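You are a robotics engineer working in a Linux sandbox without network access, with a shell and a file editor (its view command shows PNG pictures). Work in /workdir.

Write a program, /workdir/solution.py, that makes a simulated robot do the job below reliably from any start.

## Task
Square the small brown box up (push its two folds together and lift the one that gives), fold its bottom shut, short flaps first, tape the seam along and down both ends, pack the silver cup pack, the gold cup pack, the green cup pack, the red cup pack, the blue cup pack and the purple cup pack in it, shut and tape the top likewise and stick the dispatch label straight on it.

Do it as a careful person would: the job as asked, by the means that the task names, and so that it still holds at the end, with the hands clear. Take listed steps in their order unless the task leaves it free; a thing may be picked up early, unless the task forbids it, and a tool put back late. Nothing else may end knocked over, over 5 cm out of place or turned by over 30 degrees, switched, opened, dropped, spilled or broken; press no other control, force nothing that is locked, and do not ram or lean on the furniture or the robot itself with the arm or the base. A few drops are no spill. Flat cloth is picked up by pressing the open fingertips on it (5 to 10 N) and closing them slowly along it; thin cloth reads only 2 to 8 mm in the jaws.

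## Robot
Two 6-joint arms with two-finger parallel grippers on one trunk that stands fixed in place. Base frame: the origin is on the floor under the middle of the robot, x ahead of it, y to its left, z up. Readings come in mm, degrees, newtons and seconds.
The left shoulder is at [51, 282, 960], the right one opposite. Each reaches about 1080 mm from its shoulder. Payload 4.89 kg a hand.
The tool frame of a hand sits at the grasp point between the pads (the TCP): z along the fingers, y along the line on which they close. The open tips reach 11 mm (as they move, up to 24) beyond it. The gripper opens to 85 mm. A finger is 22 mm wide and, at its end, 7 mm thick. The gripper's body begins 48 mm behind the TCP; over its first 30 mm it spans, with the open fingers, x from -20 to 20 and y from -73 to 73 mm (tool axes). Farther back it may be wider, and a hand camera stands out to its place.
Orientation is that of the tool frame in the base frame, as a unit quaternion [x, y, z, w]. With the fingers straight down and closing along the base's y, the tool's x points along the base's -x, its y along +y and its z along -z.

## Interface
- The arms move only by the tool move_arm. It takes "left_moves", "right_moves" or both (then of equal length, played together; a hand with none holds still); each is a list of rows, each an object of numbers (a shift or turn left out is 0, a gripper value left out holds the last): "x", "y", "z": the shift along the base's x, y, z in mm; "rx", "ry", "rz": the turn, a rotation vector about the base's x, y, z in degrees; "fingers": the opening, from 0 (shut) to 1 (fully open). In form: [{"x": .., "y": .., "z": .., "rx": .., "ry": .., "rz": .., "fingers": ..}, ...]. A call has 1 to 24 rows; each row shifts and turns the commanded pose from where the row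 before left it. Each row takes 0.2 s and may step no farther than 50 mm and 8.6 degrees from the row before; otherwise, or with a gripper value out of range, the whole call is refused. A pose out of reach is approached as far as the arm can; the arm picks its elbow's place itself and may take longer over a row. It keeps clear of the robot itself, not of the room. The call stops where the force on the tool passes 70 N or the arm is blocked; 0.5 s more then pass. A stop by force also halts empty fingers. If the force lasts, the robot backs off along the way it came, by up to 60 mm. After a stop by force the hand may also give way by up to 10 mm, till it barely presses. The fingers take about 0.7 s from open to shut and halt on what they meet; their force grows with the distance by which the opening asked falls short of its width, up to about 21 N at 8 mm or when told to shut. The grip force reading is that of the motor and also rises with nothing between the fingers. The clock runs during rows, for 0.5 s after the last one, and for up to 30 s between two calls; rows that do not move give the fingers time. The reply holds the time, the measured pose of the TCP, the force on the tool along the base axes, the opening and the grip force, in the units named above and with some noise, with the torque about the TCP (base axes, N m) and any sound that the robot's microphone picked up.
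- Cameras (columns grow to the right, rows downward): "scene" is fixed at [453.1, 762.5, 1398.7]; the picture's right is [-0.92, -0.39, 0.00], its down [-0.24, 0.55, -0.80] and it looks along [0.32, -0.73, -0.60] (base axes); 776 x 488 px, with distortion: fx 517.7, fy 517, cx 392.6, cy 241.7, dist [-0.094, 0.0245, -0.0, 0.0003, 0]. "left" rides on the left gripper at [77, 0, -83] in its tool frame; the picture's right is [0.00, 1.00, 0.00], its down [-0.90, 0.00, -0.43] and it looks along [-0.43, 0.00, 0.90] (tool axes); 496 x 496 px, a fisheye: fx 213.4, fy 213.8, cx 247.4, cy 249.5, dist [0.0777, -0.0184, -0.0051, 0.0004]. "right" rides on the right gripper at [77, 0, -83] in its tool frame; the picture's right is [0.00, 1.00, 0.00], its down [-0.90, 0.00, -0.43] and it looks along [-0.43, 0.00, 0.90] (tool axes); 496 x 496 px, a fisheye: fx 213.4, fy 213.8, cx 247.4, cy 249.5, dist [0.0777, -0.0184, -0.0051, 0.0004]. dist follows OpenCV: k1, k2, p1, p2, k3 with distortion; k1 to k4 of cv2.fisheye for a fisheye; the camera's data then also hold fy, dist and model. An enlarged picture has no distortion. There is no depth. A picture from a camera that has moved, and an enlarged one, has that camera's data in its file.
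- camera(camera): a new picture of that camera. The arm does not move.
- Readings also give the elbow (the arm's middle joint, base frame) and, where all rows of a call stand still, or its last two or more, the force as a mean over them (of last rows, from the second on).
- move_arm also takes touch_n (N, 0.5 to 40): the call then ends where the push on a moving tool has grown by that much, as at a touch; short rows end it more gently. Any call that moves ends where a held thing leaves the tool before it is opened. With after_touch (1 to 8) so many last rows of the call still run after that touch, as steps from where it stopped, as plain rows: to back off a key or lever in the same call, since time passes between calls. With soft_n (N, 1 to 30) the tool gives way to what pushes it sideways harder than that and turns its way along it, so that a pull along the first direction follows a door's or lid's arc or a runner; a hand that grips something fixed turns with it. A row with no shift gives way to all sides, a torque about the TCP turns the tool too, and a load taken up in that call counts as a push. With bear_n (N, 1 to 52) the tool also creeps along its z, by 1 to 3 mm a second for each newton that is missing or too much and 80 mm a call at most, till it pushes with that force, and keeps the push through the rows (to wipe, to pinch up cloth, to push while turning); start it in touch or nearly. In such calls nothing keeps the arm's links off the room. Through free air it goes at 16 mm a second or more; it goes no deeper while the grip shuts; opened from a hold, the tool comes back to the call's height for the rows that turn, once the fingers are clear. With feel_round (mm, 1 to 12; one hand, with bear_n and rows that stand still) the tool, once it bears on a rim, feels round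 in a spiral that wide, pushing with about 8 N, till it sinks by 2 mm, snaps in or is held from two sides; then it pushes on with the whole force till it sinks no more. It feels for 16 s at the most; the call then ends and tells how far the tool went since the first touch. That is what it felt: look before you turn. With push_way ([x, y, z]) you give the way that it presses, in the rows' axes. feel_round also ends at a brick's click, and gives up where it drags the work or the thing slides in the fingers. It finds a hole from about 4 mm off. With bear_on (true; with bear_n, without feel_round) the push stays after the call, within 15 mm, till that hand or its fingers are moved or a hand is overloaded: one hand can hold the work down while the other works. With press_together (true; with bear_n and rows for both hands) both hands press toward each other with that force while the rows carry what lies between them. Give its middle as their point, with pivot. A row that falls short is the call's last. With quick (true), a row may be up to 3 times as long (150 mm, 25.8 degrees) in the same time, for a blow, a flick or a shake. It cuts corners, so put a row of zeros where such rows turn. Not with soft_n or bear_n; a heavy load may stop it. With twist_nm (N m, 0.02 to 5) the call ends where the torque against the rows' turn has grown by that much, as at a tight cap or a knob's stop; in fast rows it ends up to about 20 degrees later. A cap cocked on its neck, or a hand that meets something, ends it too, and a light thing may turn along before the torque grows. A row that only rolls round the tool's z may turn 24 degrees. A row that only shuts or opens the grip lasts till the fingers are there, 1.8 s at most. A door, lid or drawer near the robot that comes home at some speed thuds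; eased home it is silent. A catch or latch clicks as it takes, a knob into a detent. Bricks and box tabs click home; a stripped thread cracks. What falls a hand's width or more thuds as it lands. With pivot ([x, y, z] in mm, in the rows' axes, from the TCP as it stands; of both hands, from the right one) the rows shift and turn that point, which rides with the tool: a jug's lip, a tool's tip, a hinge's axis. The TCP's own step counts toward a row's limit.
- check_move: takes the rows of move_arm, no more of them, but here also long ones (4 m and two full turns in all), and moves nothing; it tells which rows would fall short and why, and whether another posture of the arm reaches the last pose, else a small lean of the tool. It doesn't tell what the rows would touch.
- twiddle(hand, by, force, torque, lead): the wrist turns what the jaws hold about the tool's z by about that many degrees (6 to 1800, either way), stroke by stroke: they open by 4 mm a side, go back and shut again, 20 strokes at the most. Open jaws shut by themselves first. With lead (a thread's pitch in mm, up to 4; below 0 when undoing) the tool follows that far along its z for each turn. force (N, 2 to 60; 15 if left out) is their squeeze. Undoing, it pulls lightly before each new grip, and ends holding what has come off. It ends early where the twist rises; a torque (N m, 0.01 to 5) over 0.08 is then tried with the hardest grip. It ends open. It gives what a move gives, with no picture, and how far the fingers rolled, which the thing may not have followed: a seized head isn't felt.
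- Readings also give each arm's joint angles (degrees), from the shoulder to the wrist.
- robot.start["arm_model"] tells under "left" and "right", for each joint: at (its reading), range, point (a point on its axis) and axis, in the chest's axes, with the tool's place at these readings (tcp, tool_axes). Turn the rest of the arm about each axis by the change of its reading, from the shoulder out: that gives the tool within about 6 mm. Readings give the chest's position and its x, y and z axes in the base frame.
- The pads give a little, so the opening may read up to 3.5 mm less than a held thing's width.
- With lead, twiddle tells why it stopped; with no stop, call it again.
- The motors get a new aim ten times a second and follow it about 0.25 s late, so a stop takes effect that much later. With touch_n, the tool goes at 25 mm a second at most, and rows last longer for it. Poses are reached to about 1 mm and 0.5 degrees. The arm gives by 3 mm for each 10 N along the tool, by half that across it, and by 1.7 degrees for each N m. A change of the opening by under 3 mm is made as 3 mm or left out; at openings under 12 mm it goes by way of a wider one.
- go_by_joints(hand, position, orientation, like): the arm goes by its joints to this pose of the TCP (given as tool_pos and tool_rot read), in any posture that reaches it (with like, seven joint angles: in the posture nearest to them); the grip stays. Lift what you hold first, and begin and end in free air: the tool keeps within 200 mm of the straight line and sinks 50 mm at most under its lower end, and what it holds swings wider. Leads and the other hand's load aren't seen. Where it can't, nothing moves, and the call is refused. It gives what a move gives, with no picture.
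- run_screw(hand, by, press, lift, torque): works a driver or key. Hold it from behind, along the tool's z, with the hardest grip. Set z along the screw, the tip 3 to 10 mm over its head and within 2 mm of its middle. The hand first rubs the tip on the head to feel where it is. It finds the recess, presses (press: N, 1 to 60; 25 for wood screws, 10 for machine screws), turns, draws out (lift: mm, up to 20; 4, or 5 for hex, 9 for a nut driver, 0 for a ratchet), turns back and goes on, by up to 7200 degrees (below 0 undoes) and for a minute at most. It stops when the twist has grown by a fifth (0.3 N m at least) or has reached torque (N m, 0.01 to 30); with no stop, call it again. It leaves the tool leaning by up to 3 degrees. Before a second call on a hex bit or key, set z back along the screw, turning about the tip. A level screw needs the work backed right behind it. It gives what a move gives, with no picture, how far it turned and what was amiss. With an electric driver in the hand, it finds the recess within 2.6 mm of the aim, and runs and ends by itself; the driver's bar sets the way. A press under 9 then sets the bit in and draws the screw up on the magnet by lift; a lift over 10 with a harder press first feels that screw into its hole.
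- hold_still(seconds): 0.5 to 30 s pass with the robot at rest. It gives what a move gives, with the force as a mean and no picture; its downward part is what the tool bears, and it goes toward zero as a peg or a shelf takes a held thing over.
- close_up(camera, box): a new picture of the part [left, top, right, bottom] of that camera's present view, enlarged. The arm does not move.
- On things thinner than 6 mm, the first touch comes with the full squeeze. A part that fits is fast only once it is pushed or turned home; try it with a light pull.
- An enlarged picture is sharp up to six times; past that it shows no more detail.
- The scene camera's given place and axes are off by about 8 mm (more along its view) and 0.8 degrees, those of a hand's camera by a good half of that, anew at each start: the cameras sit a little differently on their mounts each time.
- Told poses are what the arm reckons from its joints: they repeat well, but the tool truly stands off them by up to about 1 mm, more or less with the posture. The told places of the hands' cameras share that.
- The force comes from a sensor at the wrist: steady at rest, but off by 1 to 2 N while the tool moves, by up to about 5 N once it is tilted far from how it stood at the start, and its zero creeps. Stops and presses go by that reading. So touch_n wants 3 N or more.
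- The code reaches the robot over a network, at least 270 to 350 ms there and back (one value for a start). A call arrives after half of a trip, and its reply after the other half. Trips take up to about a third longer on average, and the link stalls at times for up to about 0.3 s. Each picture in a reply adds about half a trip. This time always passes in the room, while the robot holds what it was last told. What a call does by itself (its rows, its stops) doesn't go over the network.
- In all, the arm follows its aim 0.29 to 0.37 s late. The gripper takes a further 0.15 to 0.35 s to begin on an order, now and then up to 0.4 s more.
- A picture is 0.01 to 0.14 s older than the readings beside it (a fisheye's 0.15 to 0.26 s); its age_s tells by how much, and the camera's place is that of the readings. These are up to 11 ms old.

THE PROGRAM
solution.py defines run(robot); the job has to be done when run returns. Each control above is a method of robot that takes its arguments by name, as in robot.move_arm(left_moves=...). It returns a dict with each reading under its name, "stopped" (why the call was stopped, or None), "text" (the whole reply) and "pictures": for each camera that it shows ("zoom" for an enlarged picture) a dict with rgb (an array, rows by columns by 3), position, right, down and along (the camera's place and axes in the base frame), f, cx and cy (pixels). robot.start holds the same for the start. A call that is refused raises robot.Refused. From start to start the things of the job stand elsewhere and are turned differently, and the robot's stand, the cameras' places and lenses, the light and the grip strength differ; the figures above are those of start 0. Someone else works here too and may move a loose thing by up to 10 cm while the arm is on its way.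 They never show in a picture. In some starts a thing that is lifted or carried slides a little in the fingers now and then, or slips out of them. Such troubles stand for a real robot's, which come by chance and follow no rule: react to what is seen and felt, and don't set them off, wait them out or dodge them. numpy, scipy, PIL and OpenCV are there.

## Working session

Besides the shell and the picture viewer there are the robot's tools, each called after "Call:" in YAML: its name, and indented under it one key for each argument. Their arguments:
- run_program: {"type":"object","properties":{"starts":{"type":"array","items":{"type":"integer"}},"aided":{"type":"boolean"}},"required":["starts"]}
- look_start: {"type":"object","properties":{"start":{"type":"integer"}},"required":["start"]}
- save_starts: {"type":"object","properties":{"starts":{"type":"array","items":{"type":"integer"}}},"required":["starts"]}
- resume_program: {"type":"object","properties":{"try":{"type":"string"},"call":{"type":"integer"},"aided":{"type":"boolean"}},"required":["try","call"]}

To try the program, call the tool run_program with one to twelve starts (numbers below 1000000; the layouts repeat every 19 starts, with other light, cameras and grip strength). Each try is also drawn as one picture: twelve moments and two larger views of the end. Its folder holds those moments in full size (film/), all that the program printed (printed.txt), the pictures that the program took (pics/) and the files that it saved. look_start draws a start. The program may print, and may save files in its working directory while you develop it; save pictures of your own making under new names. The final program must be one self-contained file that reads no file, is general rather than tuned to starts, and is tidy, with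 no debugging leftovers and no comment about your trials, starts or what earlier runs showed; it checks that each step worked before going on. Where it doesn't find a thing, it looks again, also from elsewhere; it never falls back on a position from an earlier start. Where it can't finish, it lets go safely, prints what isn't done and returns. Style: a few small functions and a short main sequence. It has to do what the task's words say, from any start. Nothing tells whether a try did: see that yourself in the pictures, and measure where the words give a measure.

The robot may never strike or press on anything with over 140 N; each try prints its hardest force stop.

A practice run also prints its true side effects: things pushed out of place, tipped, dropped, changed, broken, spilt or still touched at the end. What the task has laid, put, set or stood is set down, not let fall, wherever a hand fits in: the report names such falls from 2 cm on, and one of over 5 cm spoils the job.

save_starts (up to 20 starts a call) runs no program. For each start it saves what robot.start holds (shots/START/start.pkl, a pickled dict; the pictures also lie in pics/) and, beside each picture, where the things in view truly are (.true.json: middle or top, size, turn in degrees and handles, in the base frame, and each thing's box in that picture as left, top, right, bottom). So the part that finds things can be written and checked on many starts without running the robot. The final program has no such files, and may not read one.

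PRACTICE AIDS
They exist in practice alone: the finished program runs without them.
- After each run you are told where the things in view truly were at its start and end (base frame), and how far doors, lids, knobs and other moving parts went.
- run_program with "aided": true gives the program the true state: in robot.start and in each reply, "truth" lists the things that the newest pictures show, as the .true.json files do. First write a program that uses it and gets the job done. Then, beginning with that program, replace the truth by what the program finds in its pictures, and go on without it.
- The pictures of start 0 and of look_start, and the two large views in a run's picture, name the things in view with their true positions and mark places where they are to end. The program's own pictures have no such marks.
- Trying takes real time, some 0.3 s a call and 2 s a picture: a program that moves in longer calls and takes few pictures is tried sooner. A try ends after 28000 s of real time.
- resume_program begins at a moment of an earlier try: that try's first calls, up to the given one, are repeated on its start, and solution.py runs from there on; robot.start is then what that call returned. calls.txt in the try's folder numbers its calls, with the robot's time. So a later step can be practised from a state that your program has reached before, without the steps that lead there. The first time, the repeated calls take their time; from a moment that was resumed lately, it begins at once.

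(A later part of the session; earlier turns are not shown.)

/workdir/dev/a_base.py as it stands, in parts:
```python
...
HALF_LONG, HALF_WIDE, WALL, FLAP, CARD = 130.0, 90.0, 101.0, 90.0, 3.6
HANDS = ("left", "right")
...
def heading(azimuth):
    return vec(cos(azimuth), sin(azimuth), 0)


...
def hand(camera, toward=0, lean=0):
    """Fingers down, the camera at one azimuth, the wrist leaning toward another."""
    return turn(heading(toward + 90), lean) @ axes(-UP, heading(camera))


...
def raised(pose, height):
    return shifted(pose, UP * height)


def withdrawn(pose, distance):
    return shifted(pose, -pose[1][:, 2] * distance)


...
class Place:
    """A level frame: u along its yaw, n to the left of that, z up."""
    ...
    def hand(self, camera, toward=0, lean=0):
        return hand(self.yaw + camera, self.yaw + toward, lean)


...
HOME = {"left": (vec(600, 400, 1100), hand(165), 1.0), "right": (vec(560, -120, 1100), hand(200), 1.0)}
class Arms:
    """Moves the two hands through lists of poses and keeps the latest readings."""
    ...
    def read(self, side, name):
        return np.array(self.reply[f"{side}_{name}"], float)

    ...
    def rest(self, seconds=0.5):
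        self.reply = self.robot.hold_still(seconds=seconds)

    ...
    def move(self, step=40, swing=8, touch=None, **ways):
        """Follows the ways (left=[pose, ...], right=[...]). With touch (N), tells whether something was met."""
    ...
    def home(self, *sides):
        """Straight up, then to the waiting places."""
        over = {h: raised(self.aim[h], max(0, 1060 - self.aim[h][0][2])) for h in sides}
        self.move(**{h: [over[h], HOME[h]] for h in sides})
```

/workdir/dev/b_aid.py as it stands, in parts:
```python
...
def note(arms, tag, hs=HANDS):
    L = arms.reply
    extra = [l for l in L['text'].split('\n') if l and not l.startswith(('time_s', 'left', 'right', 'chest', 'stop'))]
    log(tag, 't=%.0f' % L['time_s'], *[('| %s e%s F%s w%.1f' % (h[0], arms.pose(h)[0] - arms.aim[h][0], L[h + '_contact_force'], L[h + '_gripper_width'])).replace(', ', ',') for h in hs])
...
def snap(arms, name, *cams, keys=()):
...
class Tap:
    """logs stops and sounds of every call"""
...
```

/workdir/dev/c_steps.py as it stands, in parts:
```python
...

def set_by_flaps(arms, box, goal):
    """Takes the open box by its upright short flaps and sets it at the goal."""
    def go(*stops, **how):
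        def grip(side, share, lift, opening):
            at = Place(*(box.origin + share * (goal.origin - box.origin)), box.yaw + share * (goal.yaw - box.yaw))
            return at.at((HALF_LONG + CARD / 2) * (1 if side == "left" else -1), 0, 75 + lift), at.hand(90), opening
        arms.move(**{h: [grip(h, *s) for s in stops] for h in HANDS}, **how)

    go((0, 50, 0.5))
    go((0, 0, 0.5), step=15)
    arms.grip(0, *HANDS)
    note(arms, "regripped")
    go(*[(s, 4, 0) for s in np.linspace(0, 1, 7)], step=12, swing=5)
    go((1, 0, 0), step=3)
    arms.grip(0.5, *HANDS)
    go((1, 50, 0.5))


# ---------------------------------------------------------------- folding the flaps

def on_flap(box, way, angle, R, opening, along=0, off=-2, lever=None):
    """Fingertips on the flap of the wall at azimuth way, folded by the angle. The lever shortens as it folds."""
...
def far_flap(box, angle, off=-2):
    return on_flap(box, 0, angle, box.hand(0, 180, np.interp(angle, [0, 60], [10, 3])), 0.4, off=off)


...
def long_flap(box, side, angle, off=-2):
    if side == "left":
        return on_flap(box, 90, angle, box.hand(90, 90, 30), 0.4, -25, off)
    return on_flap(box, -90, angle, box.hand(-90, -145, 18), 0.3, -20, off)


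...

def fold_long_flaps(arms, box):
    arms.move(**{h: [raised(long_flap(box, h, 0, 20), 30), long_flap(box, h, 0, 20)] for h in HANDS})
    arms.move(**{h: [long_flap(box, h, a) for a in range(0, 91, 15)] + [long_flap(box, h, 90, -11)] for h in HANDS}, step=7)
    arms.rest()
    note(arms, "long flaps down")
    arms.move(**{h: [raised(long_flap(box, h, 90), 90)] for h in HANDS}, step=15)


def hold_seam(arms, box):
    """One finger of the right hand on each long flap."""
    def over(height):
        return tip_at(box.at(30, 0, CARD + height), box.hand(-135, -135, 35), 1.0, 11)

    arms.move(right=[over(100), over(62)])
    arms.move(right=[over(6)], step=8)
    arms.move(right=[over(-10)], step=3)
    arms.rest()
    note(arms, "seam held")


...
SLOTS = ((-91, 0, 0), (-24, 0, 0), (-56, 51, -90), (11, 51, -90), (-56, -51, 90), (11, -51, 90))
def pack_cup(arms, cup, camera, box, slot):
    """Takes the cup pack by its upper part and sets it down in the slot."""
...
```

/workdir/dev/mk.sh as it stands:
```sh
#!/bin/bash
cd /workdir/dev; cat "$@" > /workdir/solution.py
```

```bash
cd /workdir; ls runs; tail -8 runs/025_start20/calls.txt; cat runs/025_start20/log.txt; cat dev/vis.py; cat dev/mock.py | head -120; cat dev/lay.py; cat dev/mont.py
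```

```text
002_start1
003_start1
004_start1
005_start1
006_start1
007_start1
008_start20
009_start20
010_start20
011_start20
012_start20
013_start20
014_start20
015_start20
016_start20
017_start20
018_start20
019_start20
020_start20
021_start20
022_start20
023_start20
024_start20
025_start20
176 366.6 s move_arm
177 367.9 s hold_still
178 369.6 s move_arm
179 371.6 s move_arm
180 374.9 s move_arm
181 375.2 s camera
182 375.9 s camera
183 376.5 s camera
clamped t=335 | l e[-2.1  2.5 -0.6] F[-8.5,9.4,1.5] w42.8 | r e[ 3.2 -4.9 -0.3] F[4.5,-16.5,2.6] w42.8
rolled t=345 | l e[ 1.3  4.1 -0.1] F[2.0,13.5,-0.2] w42.8 | r e[ 0.6 -5.1 -0.7] F[-2.4,-15.1,2.7] w42.8
down t=348 | l e[2.2 4.  1.9] F[2.9,11.2,4.9] w42.8 | r e[ 1.3 -5.3  0.4] F[-1.6,-15.1,5.7] w42.8
   end bbf=90.3 btf=1.0 bw=91.3 fbf=90.3 ftf=-0.1 lbf=91.1 ltf=0.4 lw=88.7 | in None None | front [704.0, 231.0, 874.0] -90.0 91
clamped t=358 | l e[ 1.2  4.3 -0.3] F[0.1,14.0,1.1] w42.8 | r e[ 1.  -4.7 -0. ] F[-1.7,-19.5,1.2] w42.8
rolled t=365 | l e[ 0.9  3.2 -0.2] F[0.7,14.6,-0.1] w42.8 | r e[ 1.4 -5.8 -0.6] F[-1.6,-16.4,2.1] w42.8
down t=368 | l e[1.4 3.5 0. ] F[0.9,15.2,1.3] w42.8 | r e[ 1.9 -5.3  0.8] F[-1.2,-15.9,6.8] w43.2
   a bbf=90.3 btf=1.0 bw=91.3 fbf=90.3 ftf=-0.1 lbf=90.1 ltf=0.4 lw=88.7 rtf=0.0 | in None None | front [701.0, 220.0, 792.0] -1.0 90
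import numpy as np,json,cv2
from PIL import Image
def load(n):
    p=json.load(open(n+'.json')); p['rgb']=np.array(Image.open(n+'.png').convert('RGB'))
    for k in('position','right','down','along'): p[k]=np.array(p[k],float)
    return p
def axes(p): return np.array([p['right'],p['down'],p['along']])
def project(p,X):
    X=np.asarray(X,float); c=(X-p['position'])@axes(p).T
    m=p.get('model'); r=np.hypot(c[...,0],c[...,1])+1e-9
    if m=='fisheye':
        t=np.arctan2(r,c[...,2]); k=p['dist']; s=t*(1+k[0]*t**2+k[1]*t**4+k[2]*t**6+k[3]*t**8)/r
    elif m=='radial':
        q=(r/c[...,2])**2; k=p['dist']; s=(1+k[0]*q+k[1]*q*q)/c[...,2]
    else: s=1/c[...,2]
    return np.stack([p['cx']+p['f']*s*c[...,0],p['cy']+p.get('fy',p['f'])*s*c[...,1]],-1)
def ray(p,uv):
    uv=np.asarray(uv,float); x=(uv[...,0]-p['cx'])/p['f']; y=(uv[...,1]-p['cy'])/p.get('fy',p['f']); m=p.get('model'); r=np.hypot(x,y)+1e-9
    if m=='fisheye':
        k=p['dist']; t=r.copy()
        for _ in range(12): t=r/(1+k[0]*t**2+k[1]*t**4+k[2]*t**6+k[3]*t**8)
        d=np.stack([x/r*np.sin(t),y/r*np.sin(t),np.cos(t)],-1)
    else:
        s=np.ones_like(r)
        if m=='radial':
            k=p['dist']
            for _ in range(12): q=(r*s)**2; s=1/(1+k[0]*q+k[1]*q*q)
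        d=np.stack([x*s,y*s,np.ones_like(x)],-1)
    return d@axes(p)
def onz(p,uv,z):
    d=ray(p,uv); return p['position']+d*((z-p['position'][2])/d[...,2])[...,None]
def tri(obs):
    Aa=np.zeros((3,3));b=np.zeros(3)
    for p,uv in obs:
        d=ray(p,uv); d/=np.linalg.norm(d); Mm=np.eye(3)-np.outer(d,d); Aa+=Mm; b+=Mm@p['position']
    return np.linalg.solve(Aa,b)
def ortho(p,x0,x1,y0,y1,z,s=2,grid=50):
    """top view, up=+x, left=+y"""
    xs=np.arange(x1,x0,-1/s); ys=np.arange(y1,y0,-1/s)
    X=np.stack([*np.meshgrid(xs,ys,indexing='ij'),np.full((len(xs),len(ys)),z)],-1)
    uv=project(p,X).astype(np.float32); im=cv2.remap(p['rgb'],uv[...,0],uv[...,1],cv2.INTER_CUBIC)
    if grid:
        o=im.copy()
        for x in range(int(np.ceil(x0/grid))*grid,int(x1),grid): r=int((x1-x)*s); cv2.line(o,(0,r),(9999,r),(255,255,255)); cv2.putText(im,str(x),(0,r),0,.4,(255,255,0))
        for y in range(int(np.ceil(y0/grid))*grid,int(y1),grid): c=int((y1-y)*s); cv2.line(o,(c,0),(c,9999),(255,255,255)); cv2.putText(im,str(y),(c,12),0,.4,(255,255,0))
        im=cv2.addWeighted(im,.8,o,.2,0)
    return im
import numpy as np,sys,pickle,re
from scipy.spatial.transform import Rotation as Rot
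from kin import ARM
def caps(h,q,width=85):
    p,R,P,Ax=ARM[h].fk(q); z=R[:,2]; W=p-242*z; n=P[4]-P[3]; n/=np.linalg.norm(n)
    hw=50+width*0.14
    return {'upper':(P[1],P[2]+131*n,60),'elbow':(P[2]+160*n,P[2],62),'fore':(P[2],P[3],45),'w1':(P[3]-15*n,P[4],45),
      'w2':(P[4]-(W-P[4])*0.15,W,45),'w3':(W-15*z,p-118*z,42),'palm':(p-72*z-R[:,1]*(hw-10),p-72*z+R[:,1]*(hw-10),22),
      'f1':(p-50*z+R[:,1]*(hw-8),p+10*z+R[:,1]*(width/2+3),11),'f2':(p-50*z-R[:,1]*(hw-8),p+10*z-R[:,1]*(width/2+3),11),
      'cam':(p+R@[40,0,-115],p+R@[84,0,-98],22)}
def segd(a,b,c,d):
    t=np.linspace(0,1,14)[:,None]; X=a+(b-a)*t; v=d-c; s=np.clip((X-c)@v/(v@v),0,1)[:,None]
    return np.linalg.norm(X-c-s*v,axis=1).min()
def boxd(a,b,lo,hi):
    X=a+(b-a)*np.linspace(0,1,10)[:,None]; return np.linalg.norm(np.maximum(0,np.maximum(lo-X,X-hi)),axis=1).min()
def clear(qs,ws,obst):
    C={h:caps(h,qs[h],ws[h]) for h in qs}; out=[]
    for n,(a,b,r) in C['left'].items():
        for m,(c,d,s) in C['right'].items(): out.append((segd(a,b,c,d)-r-s,'L%s/R%s'%(n,m)))
    for h in C:
        for n,(a,b,r) in C[h].items():
            if n in('w3','palm','cam','f1','f2'):
                for m in('fore','upper'): c,d,s=C[h][m]; out.append((segd(a,b,c,d)-r-s,'%s%s/%s'%(h[0].upper(),n,m)))
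            if n in('f1','f2'): continue
            for m,(lo,hi) in obst.items(): out.append((boxd(a,b,np.array(lo),np.array(hi))-r,'%s%s/%s'%(h[0].upper(),n,m)))
    return sorted(out)
OBST={'table':([575,-340,700],[1250,800,740]),'cups':([590,-300,740],[950,-30,808])}
class Refused(Exception): pass
class Mock:
    Refused=Refused
    def __init__(s,q=None):
        s.q=q or {'left':np.array([3.6,14.7,85.1,99.9,90,3.6]),'right':np.array([-2.5,1,95.9,97,89.9,-2.5])}
        s.cmd={h:ARM[h].fk(s.q[h])[:2] for h in s.q}; s.w={h:85. for h in s.q}; s.t=0; s.n=0; s.obst=dict(OBST)
        s.start=s.read(); s.start['arm_model']=pickle.load(open('/workdir/shots/0/start.pkl','rb'))['arm_model']
    def read(s):
        r={'stopped':None,'text':'','time_s':s.t,'pictures':{}}
        for h in s.q:
            p,R=ARM[h].fk(s.q[h])[:2]; r[h+'_tool_pos']=p.round(1).tolist(); r[h+'_tool_rot']=Rot.from_matrix(R).as_quat().tolist()
            r[h+'_contact_force']=[0,0,0]; r[h+'_ft_torque']=[0,0,0]; r[h+'_gripper_width']=s.w[h]; r[h+'_grip_force']=0; r[h+'_joint angles']=np.insert(s.q[h],2,0).tolist()
        return r
    def move_arm(s,left_moves=None,right_moves=None,**kw):
        s.n+=1; rows={h:m for h,m in(('left',left_moves),('right',right_moves)) if m}; worst=(1e9,''); err={h:0 for h in rows}; step=dict(err); s5={h:1 for h in rows}
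        N=len(next(iter(rows.values())))
        for i in range(N):
            for h in rows:
                r=rows[h][i]; p,R=s.cmd[h]; g=lambda *k:np.array([r.get(a,0) for a in k],float)
                s.cmd[h]=(p+g('x','y','z'),Rot.from_rotvec(g('rx','ry','rz'),degrees=True).as_matrix()@R)
                if 'fingers' in r: s.w[h]=85*r['fingers']
                q,e=ARM[h].ik(*s.cmd[h],s.q[h]); err[h]=max(err[h],e); step[h]=max(step[h],np.abs(q-s.q[h]).max()); s.q[h]=q; s5[h]=min(s5[h],abs(np.sin(np.radians(q[4]))))
            if i%2==0 or i==N-1: worst=min(worst,clear(s.q,s.w,s.obst)[0])
        s.t+=0.2*N+0.9
        print(s.n,*['%s p%s q%s step%.0f s5=%.2f%s'%(h[0],s.cmd[h][0].round().astype(int),s.q[h].round().astype(int),step[h],s5[h],' SHORT %.0f'%err[h] if err[h]>1 else '') for h in rows],'clear %.0f %s'%worst)
        return s.read()
    def hold_still(s,seconds): return s.read()
    def camera(s,camera): return {'pictures':{camera:{'rgb':np.zeros((4,4,3),np.uint8)}},'stopped':None}
    def close_up(s,camera,box): return {'pictures':{'zoom':{'rgb':np.zeros((4,4,3),np.uint8)}},'stopped':None}
def from_text(L,R): return {'left':np.array(L,float),'right':np.array(R,float)}
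if __name__=='__main__':
    import os; os.makedirs('/tmp/mock',exist_ok=True); os.chdir('/tmp/mock')
    g={}; exec(open('/workdir/solution.py').read(),g); m=Mock()
    if 'MOCK_START' in g:
        for h,(p,R) in g['MOCK_START'].items(): m.q[h]=ARM[h].ik(np.array(p,float),R,m.q[h],200)[0]
        m=Mock(m.q)
    g['run'](m)
import json,glob,numpy as np
def truth(s):
    T={}
    for f in sorted(glob.glob(f'/workdir/shots/{s}/pics/*.true.json')):
        for t in json.load(open(f))['things']: T[t['name']]=t
    return T
if __name__=='__main__':
  names=set()
  for s in range(19):
    T=truth(s); names|=set(T)
    b=T['small brown box inside']; g=T.get('red tape gun',{}); l=T.get('dispatch label',{})
    cups=sorted([t['centre'][:2] for n,t in T.items() if 'cup pack' in n and 'centre' in t],key=lambda p:-p[1])
    f=lambda v:'(%d,%d)'%tuple(v[:2])
    y=np.radians(b['yaw']); c=np.array(b['top'][:2])+44.5*np.array([-np.sin(y),np.cos(y)])
    print(s,'box',f(c),int(b['yaw']),'gun',g and (f(g['handles'][0]),int(g['yaw'])),'lab',l and (f(l['centre']),int(l['yaw'])),'cups',' '.join(f(p) for p in cups))
#!/usr/bin/env python3
import sys,glob
from PIL import Image,ImageDraw
# mont.py cols width files...
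cols=int(sys.argv[1]); w=int(sys.argv[2]); fs=sys.argv[3:]
ims=[Image.open(f).convert('RGB') for f in fs]
ims=[i.resize((w,int(i.height*w/i.width)),Image.LANCZOS) for i in ims]
rows=[ims[i:i+cols] for i in range(0,len(ims),cols)]
H=sum(max(i.height for i in r) for r in rows)
W=Image.new('RGB',(w*cols,H)); y=0;k=0
for r in rows:
    for j,i in enumerate(r):
        ImageDraw.Draw(i).text((3,3),fs[k].split('/')[-1][:-4],fill=(255,255,0)); k+=1
        W.paste(i,(j*w,y))
    y+=max(i.height for i in r)
W.save('/tmp/m.png')
```

```bash
cd /workdir/dev; cat > m6.py <<'EOF'

def run(robot):
    arms = Arms(Tap(robot))
    arms.home('left', 'right')
    box = Place(701.5, 128, 844.6, -1)
    cups = [(615, -101), (734, -74), (830, -95), (652, -217), (813, -228), (910, -250)]
    for i, (c, slot) in enumerate(zip(cups, SLOTS)):
        pack_cup(arms, c, 180 if i in (0, 3) else 270 if i < 3 else 200, box, slot)
        snap(arms, 'p%d' % i, 'right')
    snap(arms, 'q', 'scene', 'left', keys=['cup'])
MOCK_START = {h: HOME[h][:2] for h in HANDS}
EOF
./mk.sh a_base.py b_aid.py c_steps.py m6.py; ./py mock.py | awk '{print}' | cut -c1-150 | head -40; ./py mont.py 3 500 ../runs/025_start20/a_s.png ../runs/025_start20/a_l.png ../runs/025_start20/a_r.png
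```

```text
1 l p[ 600  400 1100] q[-12   5  92  96  90 -27] step0 s5=1.00 r p[ 560 -120 1100] q[18 10 85 95 90 -2] step0 s5=1.00 clear 75 Rw3/fore
2 r p[ 615 -101  839] q[ 19  29 105 143  93  19] step7 s5=1.00 clear 74 Rw3/fore
3 r p[ 615 -101  794] q[ 19  34 106 149  93  19] step1 s5=1.00 clear 35 Rpalm/cups
4 r p[ 615 -101  794] q[ 19  34 106 149  93  19] step0 s5=1.00 clear 35 Rpalm/cups
5 r p[ 615 -101  824] q[ 19  31 105 145  93  19] step1 s5=1.00 clear 45 Rpalm/cups
6 r p[ 613  -15 1003] q[ 25  26  80 108  90 -42] step7 s5=1.00 clear 74 Rw3/fore
7 r p[ 611  130 1003] q[  33   46   44   82   84 -146] step7 s5=1.00 clear 74 Rw3/fore
8 r p[611 130 810] q[  33   53   61  105   84 -146] step3 s5=1.00 clear 74 Rw3/fore
9 r p[611 130 801] q[  33   53   61  106   84 -146] step0 s5=1.00 clear 74 Rw3/fore
10 r p[611 130 801] q[  33   53   61  106   84 -146] step0 s5=1.00 clear 74 Rw3/fore
11 r p[611 130 978] q[  33   46   47   85   84 -146] step3 s5=1.00 clear 74 Rw3/fore
12 r p[ 613   14 1003] q[ 27  29  73 103  90 -62] step7 s5=1.00 clear 74 Rw3/fore
13 r p[734 -74 839] q[ 14  43  78 123  80 -76] step4 s5=0.99 clear 73 Rw3/fore
14 r p[734 -74 794] q[ 14  46  79 128  80 -76] step1 s5=0.99 clear 35 Rpalm/cups
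15 r p[734 -74 794] q[ 14  46  79 128  80 -76] step0 s5=0.99 clear 35 Rpalm/cups
16 r p[734 -74 824] q[ 14  44  78 124  80 -76] step1 s5=0.99 clear 45 Rpalm/cups
17 r p[ 677  128 1003] q[  31   59   20   70   85 -149] step9 s5=0.99 clear 73 Rw3/fore
18 r p[677 128 810] q[  31   61   45   97   85 -149] step5 s5=1.00 clear 74 Rw3/fore
19 r p[677 128 801] q[  31   61   45   98   85 -149] step0 s5=1.00 clear 74 Rw3/fore
20 r p[677 128 801] q[  31   61   45   98   85 -149] step0 s5=1.00 clear 74 Rw3/fore
21 r p[677 128 978] q[  31   57   26   75   85 -149] step4 s5=1.00 clear 74 Rw3/fore
22 r p[ 706   27 1003] q[  25   42   53   95   90 -110] step7 s5=1.00 clear 74 Rw3/fore
23 r p[830 -95 839] q[ 11  54  57 112  80 -79] step5 s5=0.99 clear 73 Rw3/fore
24 r p[830 -95 794] q[ 11  56  59 117  80 -79] step1 s5=0.99 clear 35 Rpalm/cups
25 r p[830 -95 794] q[ 11  56  59 117  80 -79] step0 s5=0.99 clear 35 Rpalm/cups
26 r p[830 -95 824] q[ 11  55  58 114  80 -79] step1 s5=0.99 clear 45 Rpalm/cups
27 r p[ 646  180 1003] q[ 34  46  47  99  82 -55] step4 s5=0.99 clear 73 Rw3/fore
28 r p[646 180 810] q[ 34  54  61 121  82 -55] step3 s5=0.99 clear 74 Rw3/fore
29 r p[646 180 801] q[ 34  55  62 122  82 -55] step0 s5=0.99 clear 74 Rw3/fore
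30 r p[646 180 801] q[ 34  55  62 122  82 -55] step0 s5=0.99 clear 74 Rw3/fore
31 r p[646 180 978] q[ 34  47  50 103  82 -55] step3 s5=0.99 clear 74 Rw3/fore
32 r p[ 738   42 1003] q[ 25  48  41  90  90 -65] step3 s5=0.99 clear 74 Rw3/fore
33 r p[ 652 -217  839] q[  7  27 108 145  91   7] step9 s5=1.00 clear 75 Rw3/fore
34 r p[ 652 -217  794] q[  7  32 109 151  91   7] step2 s5=1.00 clear 35 Rpalm/cups
35 r p[ 652 -217  794] q[  7  32 109 151  91   7] step0 s5=1.00 clear 35 Rpalm/cups
36 r p[ 652 -217  824] q[  7  29 108 147  91   7] step1 s5=1.00 clear 45 Rpalm/cups
37 r p[ 713  179 1003] q[ 31  57  26  89  82 -57] step11 s5=0.99 clear 74 Rw3/fore
38 r p[713 179 810] q[ 31  62  46 113  82 -57] step4 s5=0.99 clear 74 Rw3/fore
39 r p[713 179 801] q[ 31  62  46 114  82 -57] step0 s5=0.99 clear 74 Rw3/fore
40 r p[713 179 801] q[ 31  62  46 114  82 -57] step0 s5=0.99 clear 74 Rw3/fore
```

View /tmp/m.png

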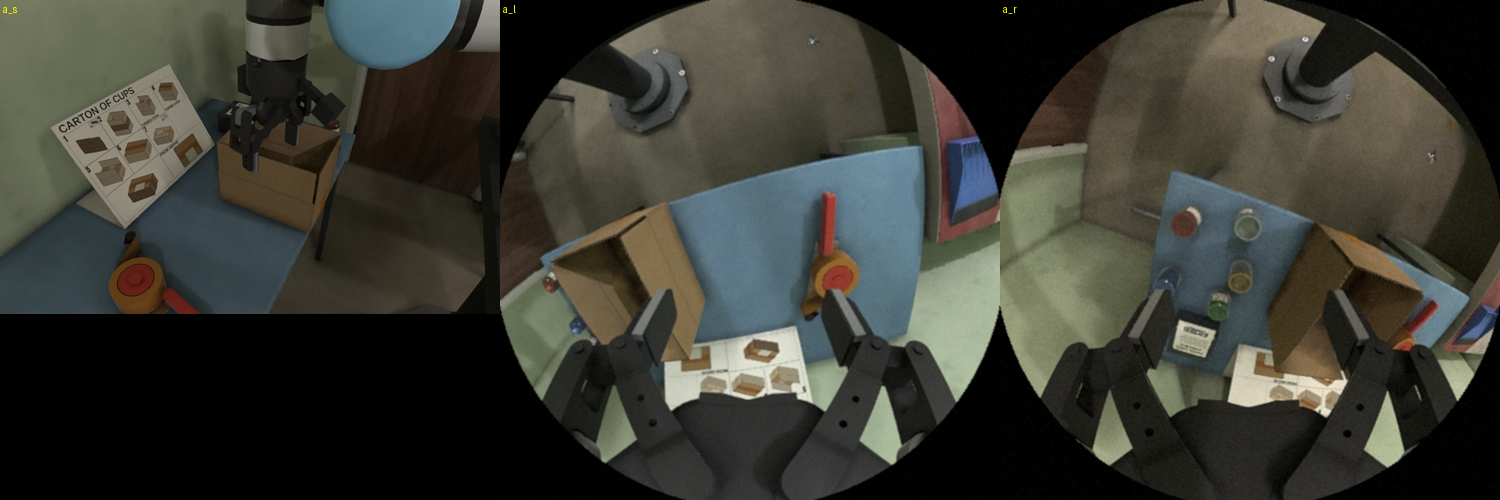

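Call:
resume_program:
  try: "025_start20"
  call: 180
  aided: true

```text
start 20: the program ran to its end; ended at 535 s after 76 calls; force stops 0; side effects: none; picture: runs/026_start20/film.png
truly, at the start (base frame, mm): small brown box middle [765.0, 290.0, 742.0], turned -90.0 degrees; silver cup pack middle [615.0, -101.0, 774.0], turned -43.0 degrees; small brown box inside top [720.0, 290.0, 833.0], turned -90.0 degrees; gold cup pack middle [734.0, -74.0, 774.0], turned -174.0 degrees; green cup pack middle [830.0, -95.0, 774.0], turned -81.0 degrees; red cup pack middle [652.0, -217.0, 774.0], turned -124.0 degrees; blue cup pack middle [813.0, -228.0, 774.0], turned 87.0 degrees; purple cup pack middle [910.0, -250.0, 774.0], turned -121.0 degrees; dispatch label middle [940.0, -130.0, 815.0], turned -90.0 degrees; small brown box back bottom flap middle [669.0, 110.0, 752.0], turned to 0.0 degrees (shut 90.0, open 0.0); small brown box front bottom flap middle [669.0, 290.0, 742.0], turned to 0.0 degrees (shut 90.0, open 0.0); small brown box left bottom flap middle [673.0, 330.0, 749.0], turned to 0.0 degrees (shut 90.0, open 0.0); small brown box right bottom flap middle [673.0, 70.0, 745.0], turned to -0.0 degrees (shut 90.0, open 0.0); small brown box back wall middle [765.0, 110.0, 752.0], turned to 178.0 degrees (shut 90.0, open 0.0); label feeder middle [966.0, -130.0, 777.0], turned -90.0 degrees; small brown box left wall middle [765.0, 330.0, 749.0], turned to 2.0 degrees (shut 90.0, open 0.0)
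truly, at the end (base frame, mm): small brown box middle [701.0, 220.0, 792.0], turned -1.0 degrees; silver cup pack middle [612.0, 130.0, 781.0], turned 135.0 degrees; gold cup pack middle [680.0, 129.0, 778.0], turned -83.0 degrees; green cup pack middle [646.0, 181.0, 781.0], turned -79.0 degrees; red cup pack middle [727.0, -205.0, 774.0], turned -123.0 degrees; blue cup pack middle [643.0, 79.0, 781.0], turned -25.0 degrees; purple cup pack middle [711.0, 77.0, 778.0], turned 127.0 degrees; dispatch label middle [940.0, -130.0, 815.0], turned -90.0 degrees; small brown box back top flap middle [702.0, 36.0, 889.0], turned to 0.0 degrees (shut 90.0, open 0.0); small brown box right top flap middle [833.0, 126.0, 885.0], turned to 0.0 degrees (shut 90.0, open 0.0); small brown box back wall middle [702.0, 36.0, 792.0], turned to 91.3 degrees (shut 90.0, open 0.0); label feeder middle [966.0, -130.0, 777.0], turned -90.0 degrees; small brown box front top flap middle [701.0, 220.0, 889.0], turned to -0.1 degrees (shut 90.0, open 0.0); small brown box right wall middle [833.0, 126.0, 792.0], turned to 88.7 degrees (shut 90.0, open 0.0); small brown box right bottom flap middle [788.0, 126.0, 746.0], turned to 90.0 degrees (shut 90.0, open 0.0); small brown box left top flap middle [570.0, 130.0, 885.0], turned to 0.4 degrees (shut 90.0, open 0.0)
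truly, parts that move: small brown box back bottom flap turns from 90 (shut) to 0 (open) degrees: 0 at the start, 0 to 90.3 on the way, 90.2 at the end; small brown box front bottom flap turns from 90 (shut) to 0 (open) degrees: 0 at the start, 0 to 90.3 on the way, 90.2 at the end; small brown box left bottom flap turns from 90 (shut) to 0 (open) degrees: 0 at the start, 0 to 93 on the way, 90 at the end; small brown box right bottom flap turns from 90 (shut) to 0 (open) degrees: -0 at the start, -0 to 92.4 on the way, 90 at the end; small brown box back wall turns from 90 (shut) to 0 (open) degrees: 178 at the start, 91.3 to 178 on the way, 91.3 at the end; small brown box left wall turns from 90 (shut) to 0 (open) degrees: 2 at the start, 2 to 88.7 on the way, 88.7 at the end; small brown box right wall turns from 90 (shut) to 0 (open) degrees: 88.7 at the start, 88.7 to 88.7 on the way, 88.7 at the end; small brown box back top flap turns from 90 (shut) to 0 (open) degrees: 1 at the start, 0 to 1 on the way, 0 at the end
```

```bash
cd /workdir/runs/026_start20; cat log.txt | cut -c1-200; ../../dev/py ../../dev/mont.py 4 400 p0_r.png p1_r.png p2_r.png p3_r.png p4_r.png p5_r.png q_l.png q_s.png
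```

```text
cup t=382 | r e[0.5 0.6 0.3] F[-1.3,-0.7,0.8] w49.1
set t=398 | r e[0.5 0.3 0.5] F[-0.5,-0.2,3.5] w49.1
   p0 bbf=90.2 btf=1.0 bw=91.3 ftf=-0.1 lbf=90.0 ltf=0.4 lw=88.7 rtf=0.0 | in None None | front [701.0, 220.0, 792.0] -1.0 90
cup t=411 | r e[0.1 0.3 0.2] F[-1.4,-0.2,2.1] w48.8
set t=424 | r e[ 0.3  0.6 -0.1] F[-0.3,-0.6,0.6] w48.8
   p1 bbf=90.2 btf=1.0 bw=91.3 ftf=-0.1 ltf=0.4 rtf=0.0 rw=88.7 | in [699.0, 128.0, 748.0] -1.0 | front [701.0, 220.0, 792.0] -1.0 90
cup t=436 | r e[0.2 0.2 0.7] F[-1.1,-0.9,1.8] w48.4
set t=448 | r e[-0.2  0.7  1.1] F[-1.4,-0.8,2.6] w48.4
   p2 bbf=90.2 btf=1.0 bw=91.3 ftf=-0.1 ltf=0.4 rbf=90.0 rtf=0.0 rw=88.7 | in None None | front [701.0, 220.0, 792.0] -1.0 90
cup t=462 | r e[-0.3  0.7  0.6] F[-0.6,-0.9,-0.3] w48.1
set t=474 | r e[-0.6  1.   0.3] F[-1.4,-1.2,1.4] w48.1
   p3 bbf=90.2 btf=1.0 bw=91.3 ftf=-0.1 ltf=0.4 lw=88.7 rtf=0.0 rw=88.7 | in None None | front [701.0, 220.0, 792.0] -1.0 90
cup t=487 | r e[-0.3  1.   0.9] F[-1.0,-1.1,1.8] w49.1
set t=500 | r e[-0.2  1.   1.1] F[-0.2,-0.6,1.2] w49.1
   p4 bbf=90.2 btf=1.0 bw=91.3 ftf=-0.1 ltf=0.4 rbf=90.0 rtf=0.0 rw=88.7 | in None None | front [701.0, 220.0, 792.0] -1.0 90
cup t=514 | r e[-0.3  0.1  1.3] F[-0.8,-1.5,1.4] w48.8
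set t=526 | r e[-0.7  0.4  0.8] F[0.0,-0.5,0.0] w48.8
   p5 bbf=90.2 btf=0.0 bw=91.3 ftf=-0.1 rbf=90.0 rtf=0.0 rw=88.7 | in None None | front [701.0, 220.0, 792.0] -1.0 90
   q bbf=90.2 btf=0.0 bw=91.3 ftf=-0.1 ltf=0.4 rbf=90.0 rtf=0.0 rw=88.7 | in None None | front [701.0, 220.0, 792.0] -1.0 90
    T silver cup pack {'centre': [612.0, 130.0, 781.0], 'size': [52.0, 52.0, 68.0], 'yaw': 135.0, 'tilt': 0}
    T gold cup pack {'centre': [680.0, 129.0, 778.0], 'size': [52.0, 52.0, 68.0], 'yaw': -83.0, 'tilt': 0}
    T green cup pack {'centre': [646.0, 181.0, 781.0], 'size': [52.0, 52.0, 68.0], 'yaw': -79.0, 'tilt': 0}
    T red cup pack {'centre': [727.0, -205.0, 774.0], 'size': [52.0, 52.0, 68.0], 'yaw': -123.0, 'tilt': 0}
    T blue cup pack {'centre': [643.0, 79.0, 781.0], 'size': [52.0, 52.0, 68.0], 'yaw': -25.0, 'tilt': 0}
    T purple cup pack {'centre': [711.0, 77.0, 778.0], 'size': [52.0, 52.0, 68.0], 'yaw': 127.0, 'tilt': 0}
```

View /tmp/m.png

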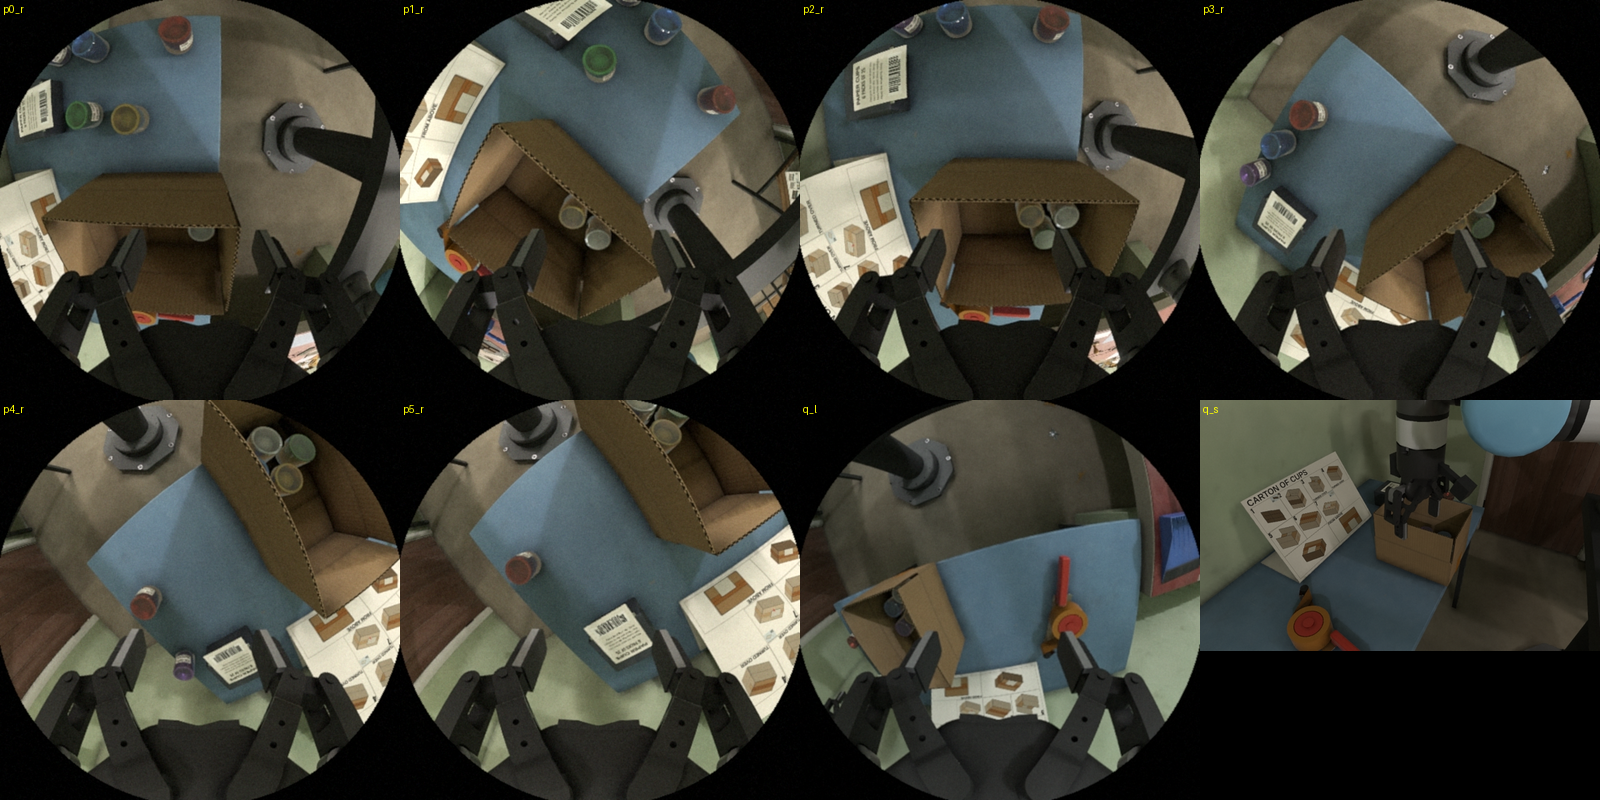

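```bash
cd /workdir/dev
python3 - <<'EOF'
import re
s=open('c_steps.py').read()
old=s[s.index('def set_by_flaps'):s.index('# ---------------------------------------------------------------- folding')]
new='''def set_by_flaps(arms, box, goal, way):
    """Takes the open box by two upright flaps (the left hand's at the azimuth way) and sets it at the goal."""
    out = (HALF_LONG if way == 0 else HALF_WIDE) + CARD / 2

    def go(*stops, **how):
        def grip(side, share, lift, opening):
            at = Place(*(box.origin + share * (goal.origin - box.origin)), box.yaw + share * (goal.yaw - box.yaw))
            point = at.at(z=75 + lift) + heading(at.yaw + way) * out * (1 if side == "left" else -1)
            return point, at.hand(way + 90), opening
        arms.move(**{h: [grip(h, *s) for s in stops] for h in HANDS}, **how)

    go((0, 50, 0.5))
    go((0, 0, 0.5), step=15)
    arms.grip(0, *HANDS)
    note(arms, "regripped")
    go(*[(s, 4, 0) for s in np.linspace(0, 1, 7)], step=12, swing=5)
    go((1, 0, 0), step=3)
    arms.grip(0.5, *HANDS)
    go((1, 50, 0.5))


'''
s=s.replace(old,new)
old=s[s.index('def fold_long_flaps'):s.index('def hold_seam')]
new=old+'''def shut_over_goods(arms, box):
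    """The goods keep the near short flap from being folded far, so the right hand holds it till a long flap covers it."""
    def near(angle, off=-2):
        R = box.hand(180, 180, np.interp(angle, [0, 100], [20, 50]))
        return on_flap(box, 180, angle, R, 0.0, np.interp(angle, [0, 90], [0, -40]), off,
                       np.interp(angle, [0, 60, 100], [78, 52, 34]))

    outside = {"left": far_flap(box, 0, 15), "right": near(0, 15)}
    arms.move(**{h: [raised(outside[h], 45), outside[h]] for h in HANDS})
    angles = range(0, 106, 15)
    arms.move(left=[far_flap(box, a) for a in angles], right=[near(a) for a in angles], step=8)
    arms.move(right=[near(105, -8)], step=3)
    arms.rest()
    note(arms, "near held")
    snap(arms, "t0", "scene", "left")
    arms.move(left=[far_flap(box, a) for a in (120, 135, 150, 160)], step=8)
    arms.rest(5)
    note(arms, "far over")
    arms.move(left=[far_flap(box, a) for a in (145, 130, 110, 90, 70)], step=15)
    arms.move(left=[raised(arms.aim["left"], 95), raised(long_flap(box, "left", 0, 20), 50), long_flap(box, "left", 0, 20)])
    snap(arms, "t1", "scene", "left")
    arms.move(left=[long_flap(box, "left", a) for a in range(0, 91, 15)] + [long_flap(box, "left", 90, -9)], step=7)
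    arms.rest()
    note(arms, "left long down")
    snap(arms, "t2", "scene", "left")
    arms.move(right=[withdrawn(arms.aim["right"], 40), withdrawn(arms.aim["right"], 130)], step=20)
    arms.move(right=[raised(long_flap(box, "right", 0, 40), 40), long_flap(box, "right", 0, 20)])
    snap(arms, "t3", "scene", "right")
    arms.move(right=[long_flap(box, "right", a) for a in range(0, 91, 15)] + [long_flap(box, "right", 90, -9)], step=7)
    arms.rest(2)
    note(arms, "both long down")
    arms.move(**{h: [raised(long_flap(box, h, 90), 90)] for h in HANDS}, step=15)


'''
s=s.replace(old,new)
open('c_steps.py','w').write(s)
EOF
cat > m7.py <<'EOF'

def run(robot):
    arms = Arms(Tap(robot))
    box = Place(701.5, 128, 844.6, -1)
    pack_cup(arms, (727, -205), 200, box, SLOTS[3])
    work = Place(705, 150, 844.6, 36)
    arms.home('right')
    set_by_flaps(arms, box, work, 90)
    snap(arms, 'a', 'scene', 'left', 'right', keys=['cup'])
    shut_over_goods(arms, work)
    snap(arms, 'b', 'scene', 'left', 'right')
MOCK_START = {h: HOME[h][:2] for h in HANDS}
EOF
./mk.sh a_base.py b_aid.py c_steps.py m7.py; ./py mock.py | cut -c1-170 | tail -n +10; tail -2 ../runs/026_start20/calls.txt
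```

```text
10 r p[ 720  -13 1003] q[ 22  40  56  96  90 -33] step8 s5=0.99 clear 74 Rw3/fore
11 r p[ 560 -120 1100] q[18 10 85 95 90 -2] step10 s5=1.00 clear 75 Rw3/fore
12 l p[703 220 970] q[  6  27  83 109  90   5] step5 s5=1.00 r p[700  36 970] q[26 43 57 99 90 27] step6 s5=1.00 clear 48 Lpalm/Rpalm
13 l p[703 220 920] q[  6  29  87 116  90   5] step2 s5=1.00 r p[700  36 920] q[ 26  44  61 105  90  27] step2 s5=1.00 clear 48 Lpalm/Rpalm
14 l p[703 220 920] q[  6  29  87 116  90   5] step0 s5=1.00 r p[700  36 920] q[ 26  44  61 105  90  27] step0 s5=1.00 clear 60 Lpalm/Rpalm
15 l p[651 224 924] q[  6  23  96 118  90  42] step3 s5=1.00 r p[759  76 924] q[ 26  57  37  94  90 -10] step3 s5=1.00 clear 60 Lpalm/Rpalm
16 l p[651 224 920] q[  6  23  96 119  90  42] step0 s5=1.00 r p[759  76 920] q[ 26  57  38  95  90 -10] step0 s5=1.00 clear 60 Lpalm/Rpalm
17 l p[651 224 920] q[  6  23  96 119  90  42] step0 s5=1.00 r p[759  76 920] q[ 26  57  38  95  90 -10] step0 s5=1.00 clear 48 Lpalm/Rpalm
18 l p[651 224 970] q[  6  20  92 112  90  42] step3 s5=1.00 r p[759  76 970] q[ 26  57  31  87  90 -10] step4 s5=1.00 clear 48 Lpalm/Rpalm
19 l p[753 234 979] q[  7  32  73 106  98 -59] step8 s5=0.99 r p[652  62 979] q[ 29  33  75 119  89  -7] step5 s5=1.00 clear 36 Lpalm/Rpalm
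20 l p[831 241 941] q[   5   41   66  115   97 -139] step8 s5=0.99 r p[570  52 941] q[ 31  24  99 143  88  -5] step3 s5=1.00 clear 74 Lw3/fore
21 l p[769 196 854] q[   8   41   78  121   92 -136] step1 s5=0.99 r p[637  51 858] q[ 26  42 108 200  83  -6] step3 s5=0.99 clear 53 Rcam/cups
22 r p[636  51 853] q[ 26  42 108 200  83  -6] step0 s5=0.99 clear 51 Rcam/cups
23 l p[788 210 825] q[   7   45   76  123   92 -137] step1 s5=1.00 clear 51 Rcam/cups
24 l p[769 197 888] q[   8   39   76  117   92 -136] step1 s5=1.00 clear 51 Rcam/cups
25 l p[606 244 942] q[ -7   9 121 146  64 -57] step7 s5=0.90 clear 51 Rcam/cups
26 l p[656 175 865] q[  1  26 115 160  67 -49] step1 s5=0.90 clear 51 Rcam/cups
27 r p[556  -8 936] q[ 24  23 125 198  81  -8] step3 s5=0.99 clear 66 Rw3/fore
28 r p[760  30 945] q[  19   43   64  118   76 -105] step9 s5=0.93 clear 69 Rw3/fore
29 r p[709 101 868] q[ 26  47  70 129  77 -99] step1 s5=0.97 clear 63 Lf2/Rf1
30 l p[656 175 962] q[  1  16 110 145  67 -49] step2 s5=0.92 r p[709 101 965] q[ 26  42  64 118  77 -99] step2 s5=0.98 clear 63 Lf2/Rf1
255 533.9 s camera
256 534.6 s camera
```

Call:
resume_program:
  try: "026_start20"
  call: 254
  aided: true

```text
start 20: the program ran to its end; ended at 640 s after 49 calls; force stops 0; side effects: none; picture: runs/027_start20/film.png
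truly, at the start (base frame, mm): small brown box middle [765.0, 290.0, 742.0], turned -90.0 degrees; silver cup pack middle [615.0, -101.0, 774.0], turned -43.0 degrees; small brown box inside top [720.0, 290.0, 833.0], turned -90.0 degrees; gold cup pack middle [734.0, -74.0, 774.0], turned -174.0 degrees; green cup pack middle [830.0, -95.0, 774.0], turned -81.0 degrees; red cup pack middle [652.0, -217.0, 774.0], turned -124.0 degrees; blue cup pack middle [813.0, -228.0, 774.0], turned 87.0 degrees; purple cup pack middle [910.0, -250.0, 774.0], turned -121.0 degrees; dispatch label middle [940.0, -130.0, 815.0], turned -90.0 degrees; small brown box back bottom flap middle [669.0, 110.0, 752.0], turned to 0.0 degrees (shut 90.0, open 0.0); small brown box front bottom flap middle [669.0, 290.0, 742.0], turned to 0.0 degrees (shut 90.0, open 0.0); small brown box left bottom flap middle [673.0, 330.0, 749.0], turned to 0.0 degrees (shut 90.0, open 0.0); small brown box right bottom flap middle [673.0, 70.0, 745.0], turned to -0.0 degrees (shut 90.0, open 0.0); small brown box back wall middle [765.0, 110.0, 752.0], turned to 178.0 degrees (shut 90.0, open 0.0); label feeder middle [966.0, -130.0, 777.0], turned -90.0 degrees; small brown box left wall middle [765.0, 330.0, 749.0], turned to 2.0 degrees (shut 90.0, open 0.0)
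truly, at the end (base frame, mm): small brown box middle [650.0, 220.0, 792.0], turned 36.0 degrees; green cup pack middle [630.0, 156.0, 781.0], turned -42.0 degrees; red cup pack middle [686.0, 195.0, 778.0], turned -18.0 degrees; dispatch label middle [940.0, -130.0, 815.0], turned -90.0 degrees; small brown box front top flap middle [672.0, 190.0, 871.0], turned to 52.8 degrees (shut 90.0, open 0.0); small brown box back top flap middle [742.0, 101.0, 873.0], turned to 48.4 degrees (shut 90.0, open 0.0); small brown box left top flap middle [636.0, 96.0, 840.0], turned to 88.5 degrees (shut 90.0, open 0.0); small brown box right top flap middle [776.0, 197.0, 837.0], turned to 92.6 degrees (shut 90.0, open 0.0); small brown box back wall middle [762.0, 74.0, 792.0], turned to 91.3 degrees (shut 90.0, open 0.0); small brown box left wall middle [600.0, 69.0, 792.0], turned to 88.7 degrees (shut 90.0, open 0.0); small brown box front bottom flap middle [677.0, 183.0, 742.0], turned to 90.1 degrees (shut 90.0, open 0.0); small brown box right wall middle [813.0, 225.0, 792.0], turned to 88.7 degrees (shut 90.0, open 0.0); label feeder middle [966.0, -130.0, 777.0], turned -90.0 degrees; carton leaflet middle [1084.0, 220.0, 873.0], turned -90.0 degrees; red tape gun middle [789.0, 541.0, 769.0], turned -11.0 degrees
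truly, parts that move: small brown box back bottom flap turns from 90 (shut) to 0 (open) degrees: 0 at the start, 0 to 90.2 on the way, 90.1 at the end; small brown box front bottom flap turns from 90 (shut) to 0 (open) degrees: 0 at the start, 0 to 90.3 on the way, 90.1 at the end; small brown box left bottom flap turns from 90 (shut) to 0 (open) degrees: 0 at the start, 0 to 90.1 on the way, 89.8 at the end; small brown box right bottom flap turns from 90 (shut) to 0 (open) degrees: -0 at the start, -0 to 90 on the way, 89.9 at the end; small brown box back wall turns from 90 (shut) to 0 (open) degrees: 178 at the start, 91.3 to 178 on the way, 91.3 at the end; small brown box left wall turns from 90 (shut) to 0 (open) degrees: 2 at the start, 2 to 88.7 on the way, 88.7 at the end; small brown box front top flap turns from 90 (shut) to 0 (open) degrees: -0.1 at the start, -0.1 to 90.5 on the way, 52.8 at the end; small brown box back top flap turns from 90 (shut) to 0 (open) degrees: 1 at the start, -0.2 to 87.4 on the way, 48.4 at the end
```

```bash
cd /workdir/runs/027_start20; cat log.txt | cut -c1-200; ../../dev/py ../../dev/mont.py 4 400 a_r.png t0_l.png t1_l.png t2_l.png t3_r.png b_l.png b_r.png b_s.png
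```

```text
cup t=540 | r e[0.4 0.1 1. ] F[-1.2,-1.7,0.1] w48.4
set t=552 | r e[0.6 0.4 0.2] F[-1.3,-1.5,0.7] w48.4
regripped t=567 | l e[0.1 0.5 0.1] F[-0.3,1.9,0.5] w3.6 | r e[1.5 0.7 0.8] F[-0.9,-1.5,0.3] w3.6
   a bbf=90.2 btf=-0.1 bw=91.3 fbf=90.2 ftf=0.0 ltf=0.4 rtf=0.0 rw=88.7 | in [703.0, 148.0, 748.0] 36.0 | front [649.0, 223.0, 792.0] 36.0 90
    T silver cup pack {'centre': [632.0, 97.0, 781.0], 'size': [52.0, 52.0, 68.0], 'yaw': 172.0, 'tilt': 0}
    T gold cup pack {'centre': [688.0, 137.0, 778.0], 'size': [52.0, 52.0, 68.0], 'yaw': -46.0, 'tilt': 0}
    T green cup pack {'centre': [628.0, 159.0, 781.0], 'size': [52.0, 52.0, 68.0], 'yaw': -43.0, 'tilt': 0}
    T red cup pack {'centre': [685.0, 198.0, 778.0], 'size': [52.0, 52.0, 68.0], 'yaw': -19.0, 'tilt': 0}
    T blue cup pack {'centre': [688.0, 75.0, 781.0], 'size': [52.0, 52.0, 68.0], 'yaw': 12.0, 'tilt': 0}
    T purple cup pack {'centre': [744.0, 114.0, 778.0], 'size': [52.0, 52.0, 68.0], 'yaw': 164.0, 'tilt': 0}
near held t=594 | l e[-1.6 -1.4  1.8] F[-4.1,-2.0,4.4] w34.0 | r e[3.3 1.8 4.5] F[0.9,-1.4,6.1] w0.0
   t0 btf=-0.1 ftf=0.0 lbf=89.9 ltf=103.3 lw=88.7 rbf=89.9 rtf=99.1 rw=88.7 | in None None | front [649.0, 220.0, 792.0] 37.0 90
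far over t=603 | l e[-2.1 -1.5 -0.2] F[-4.4,-2.7,1.4] w34.0 | r e[3.1 1.5 4.1] F[-0.1,-2.3,5.5] w0.0
   t1 bbf=90.1 btf=-0.1 bw=91.3 fbf=90.1 ftf=0.0 lbf=89.9 ltf=104.2 lw=88.7 | in None None | front [649.0, 220.0, 792.0] 37.0 90
left long down t=618 | l e[ 0.9 -0.5  4.6] F[3.7,-2.3,10.5] w34.0 | r e[2.9 0.4 3.8] F[-1.8,-4.6,5.5] w0.0
   t2 btf=-0.1 bw=91.3 fbf=90.1 ftf=90.5 lbf=89.9 ltf=104.2 lw=88.7 rtf=92.6 | in None None | front [651.0, 219.0, 792.0] 36.0 90
   t3 btf=-0.1 bw=91.3 fbf=90.1 ftf=90.3 lbf=89.8 ltf=90.0 lw=88.7 rtf=92.6 rw=88.7 | in None None | front [651.0, 219.0, 792.0] 36.0 90
both long down t=635 | l e[ 0.6 -0.1  4.6] F[2.9,-1.0,10.4] w34.0 | r e[0.3 2.3 5.9] F[-4.4,0.0,7.8] w26.5
   b btf=48.4 bw=91.3 fbf=90.1 ftf=52.8 ltf=88.5 rtf=92.6 rw=88.7 | in None None | front [650.0, 220.0, 792.0] 36.0 90
```

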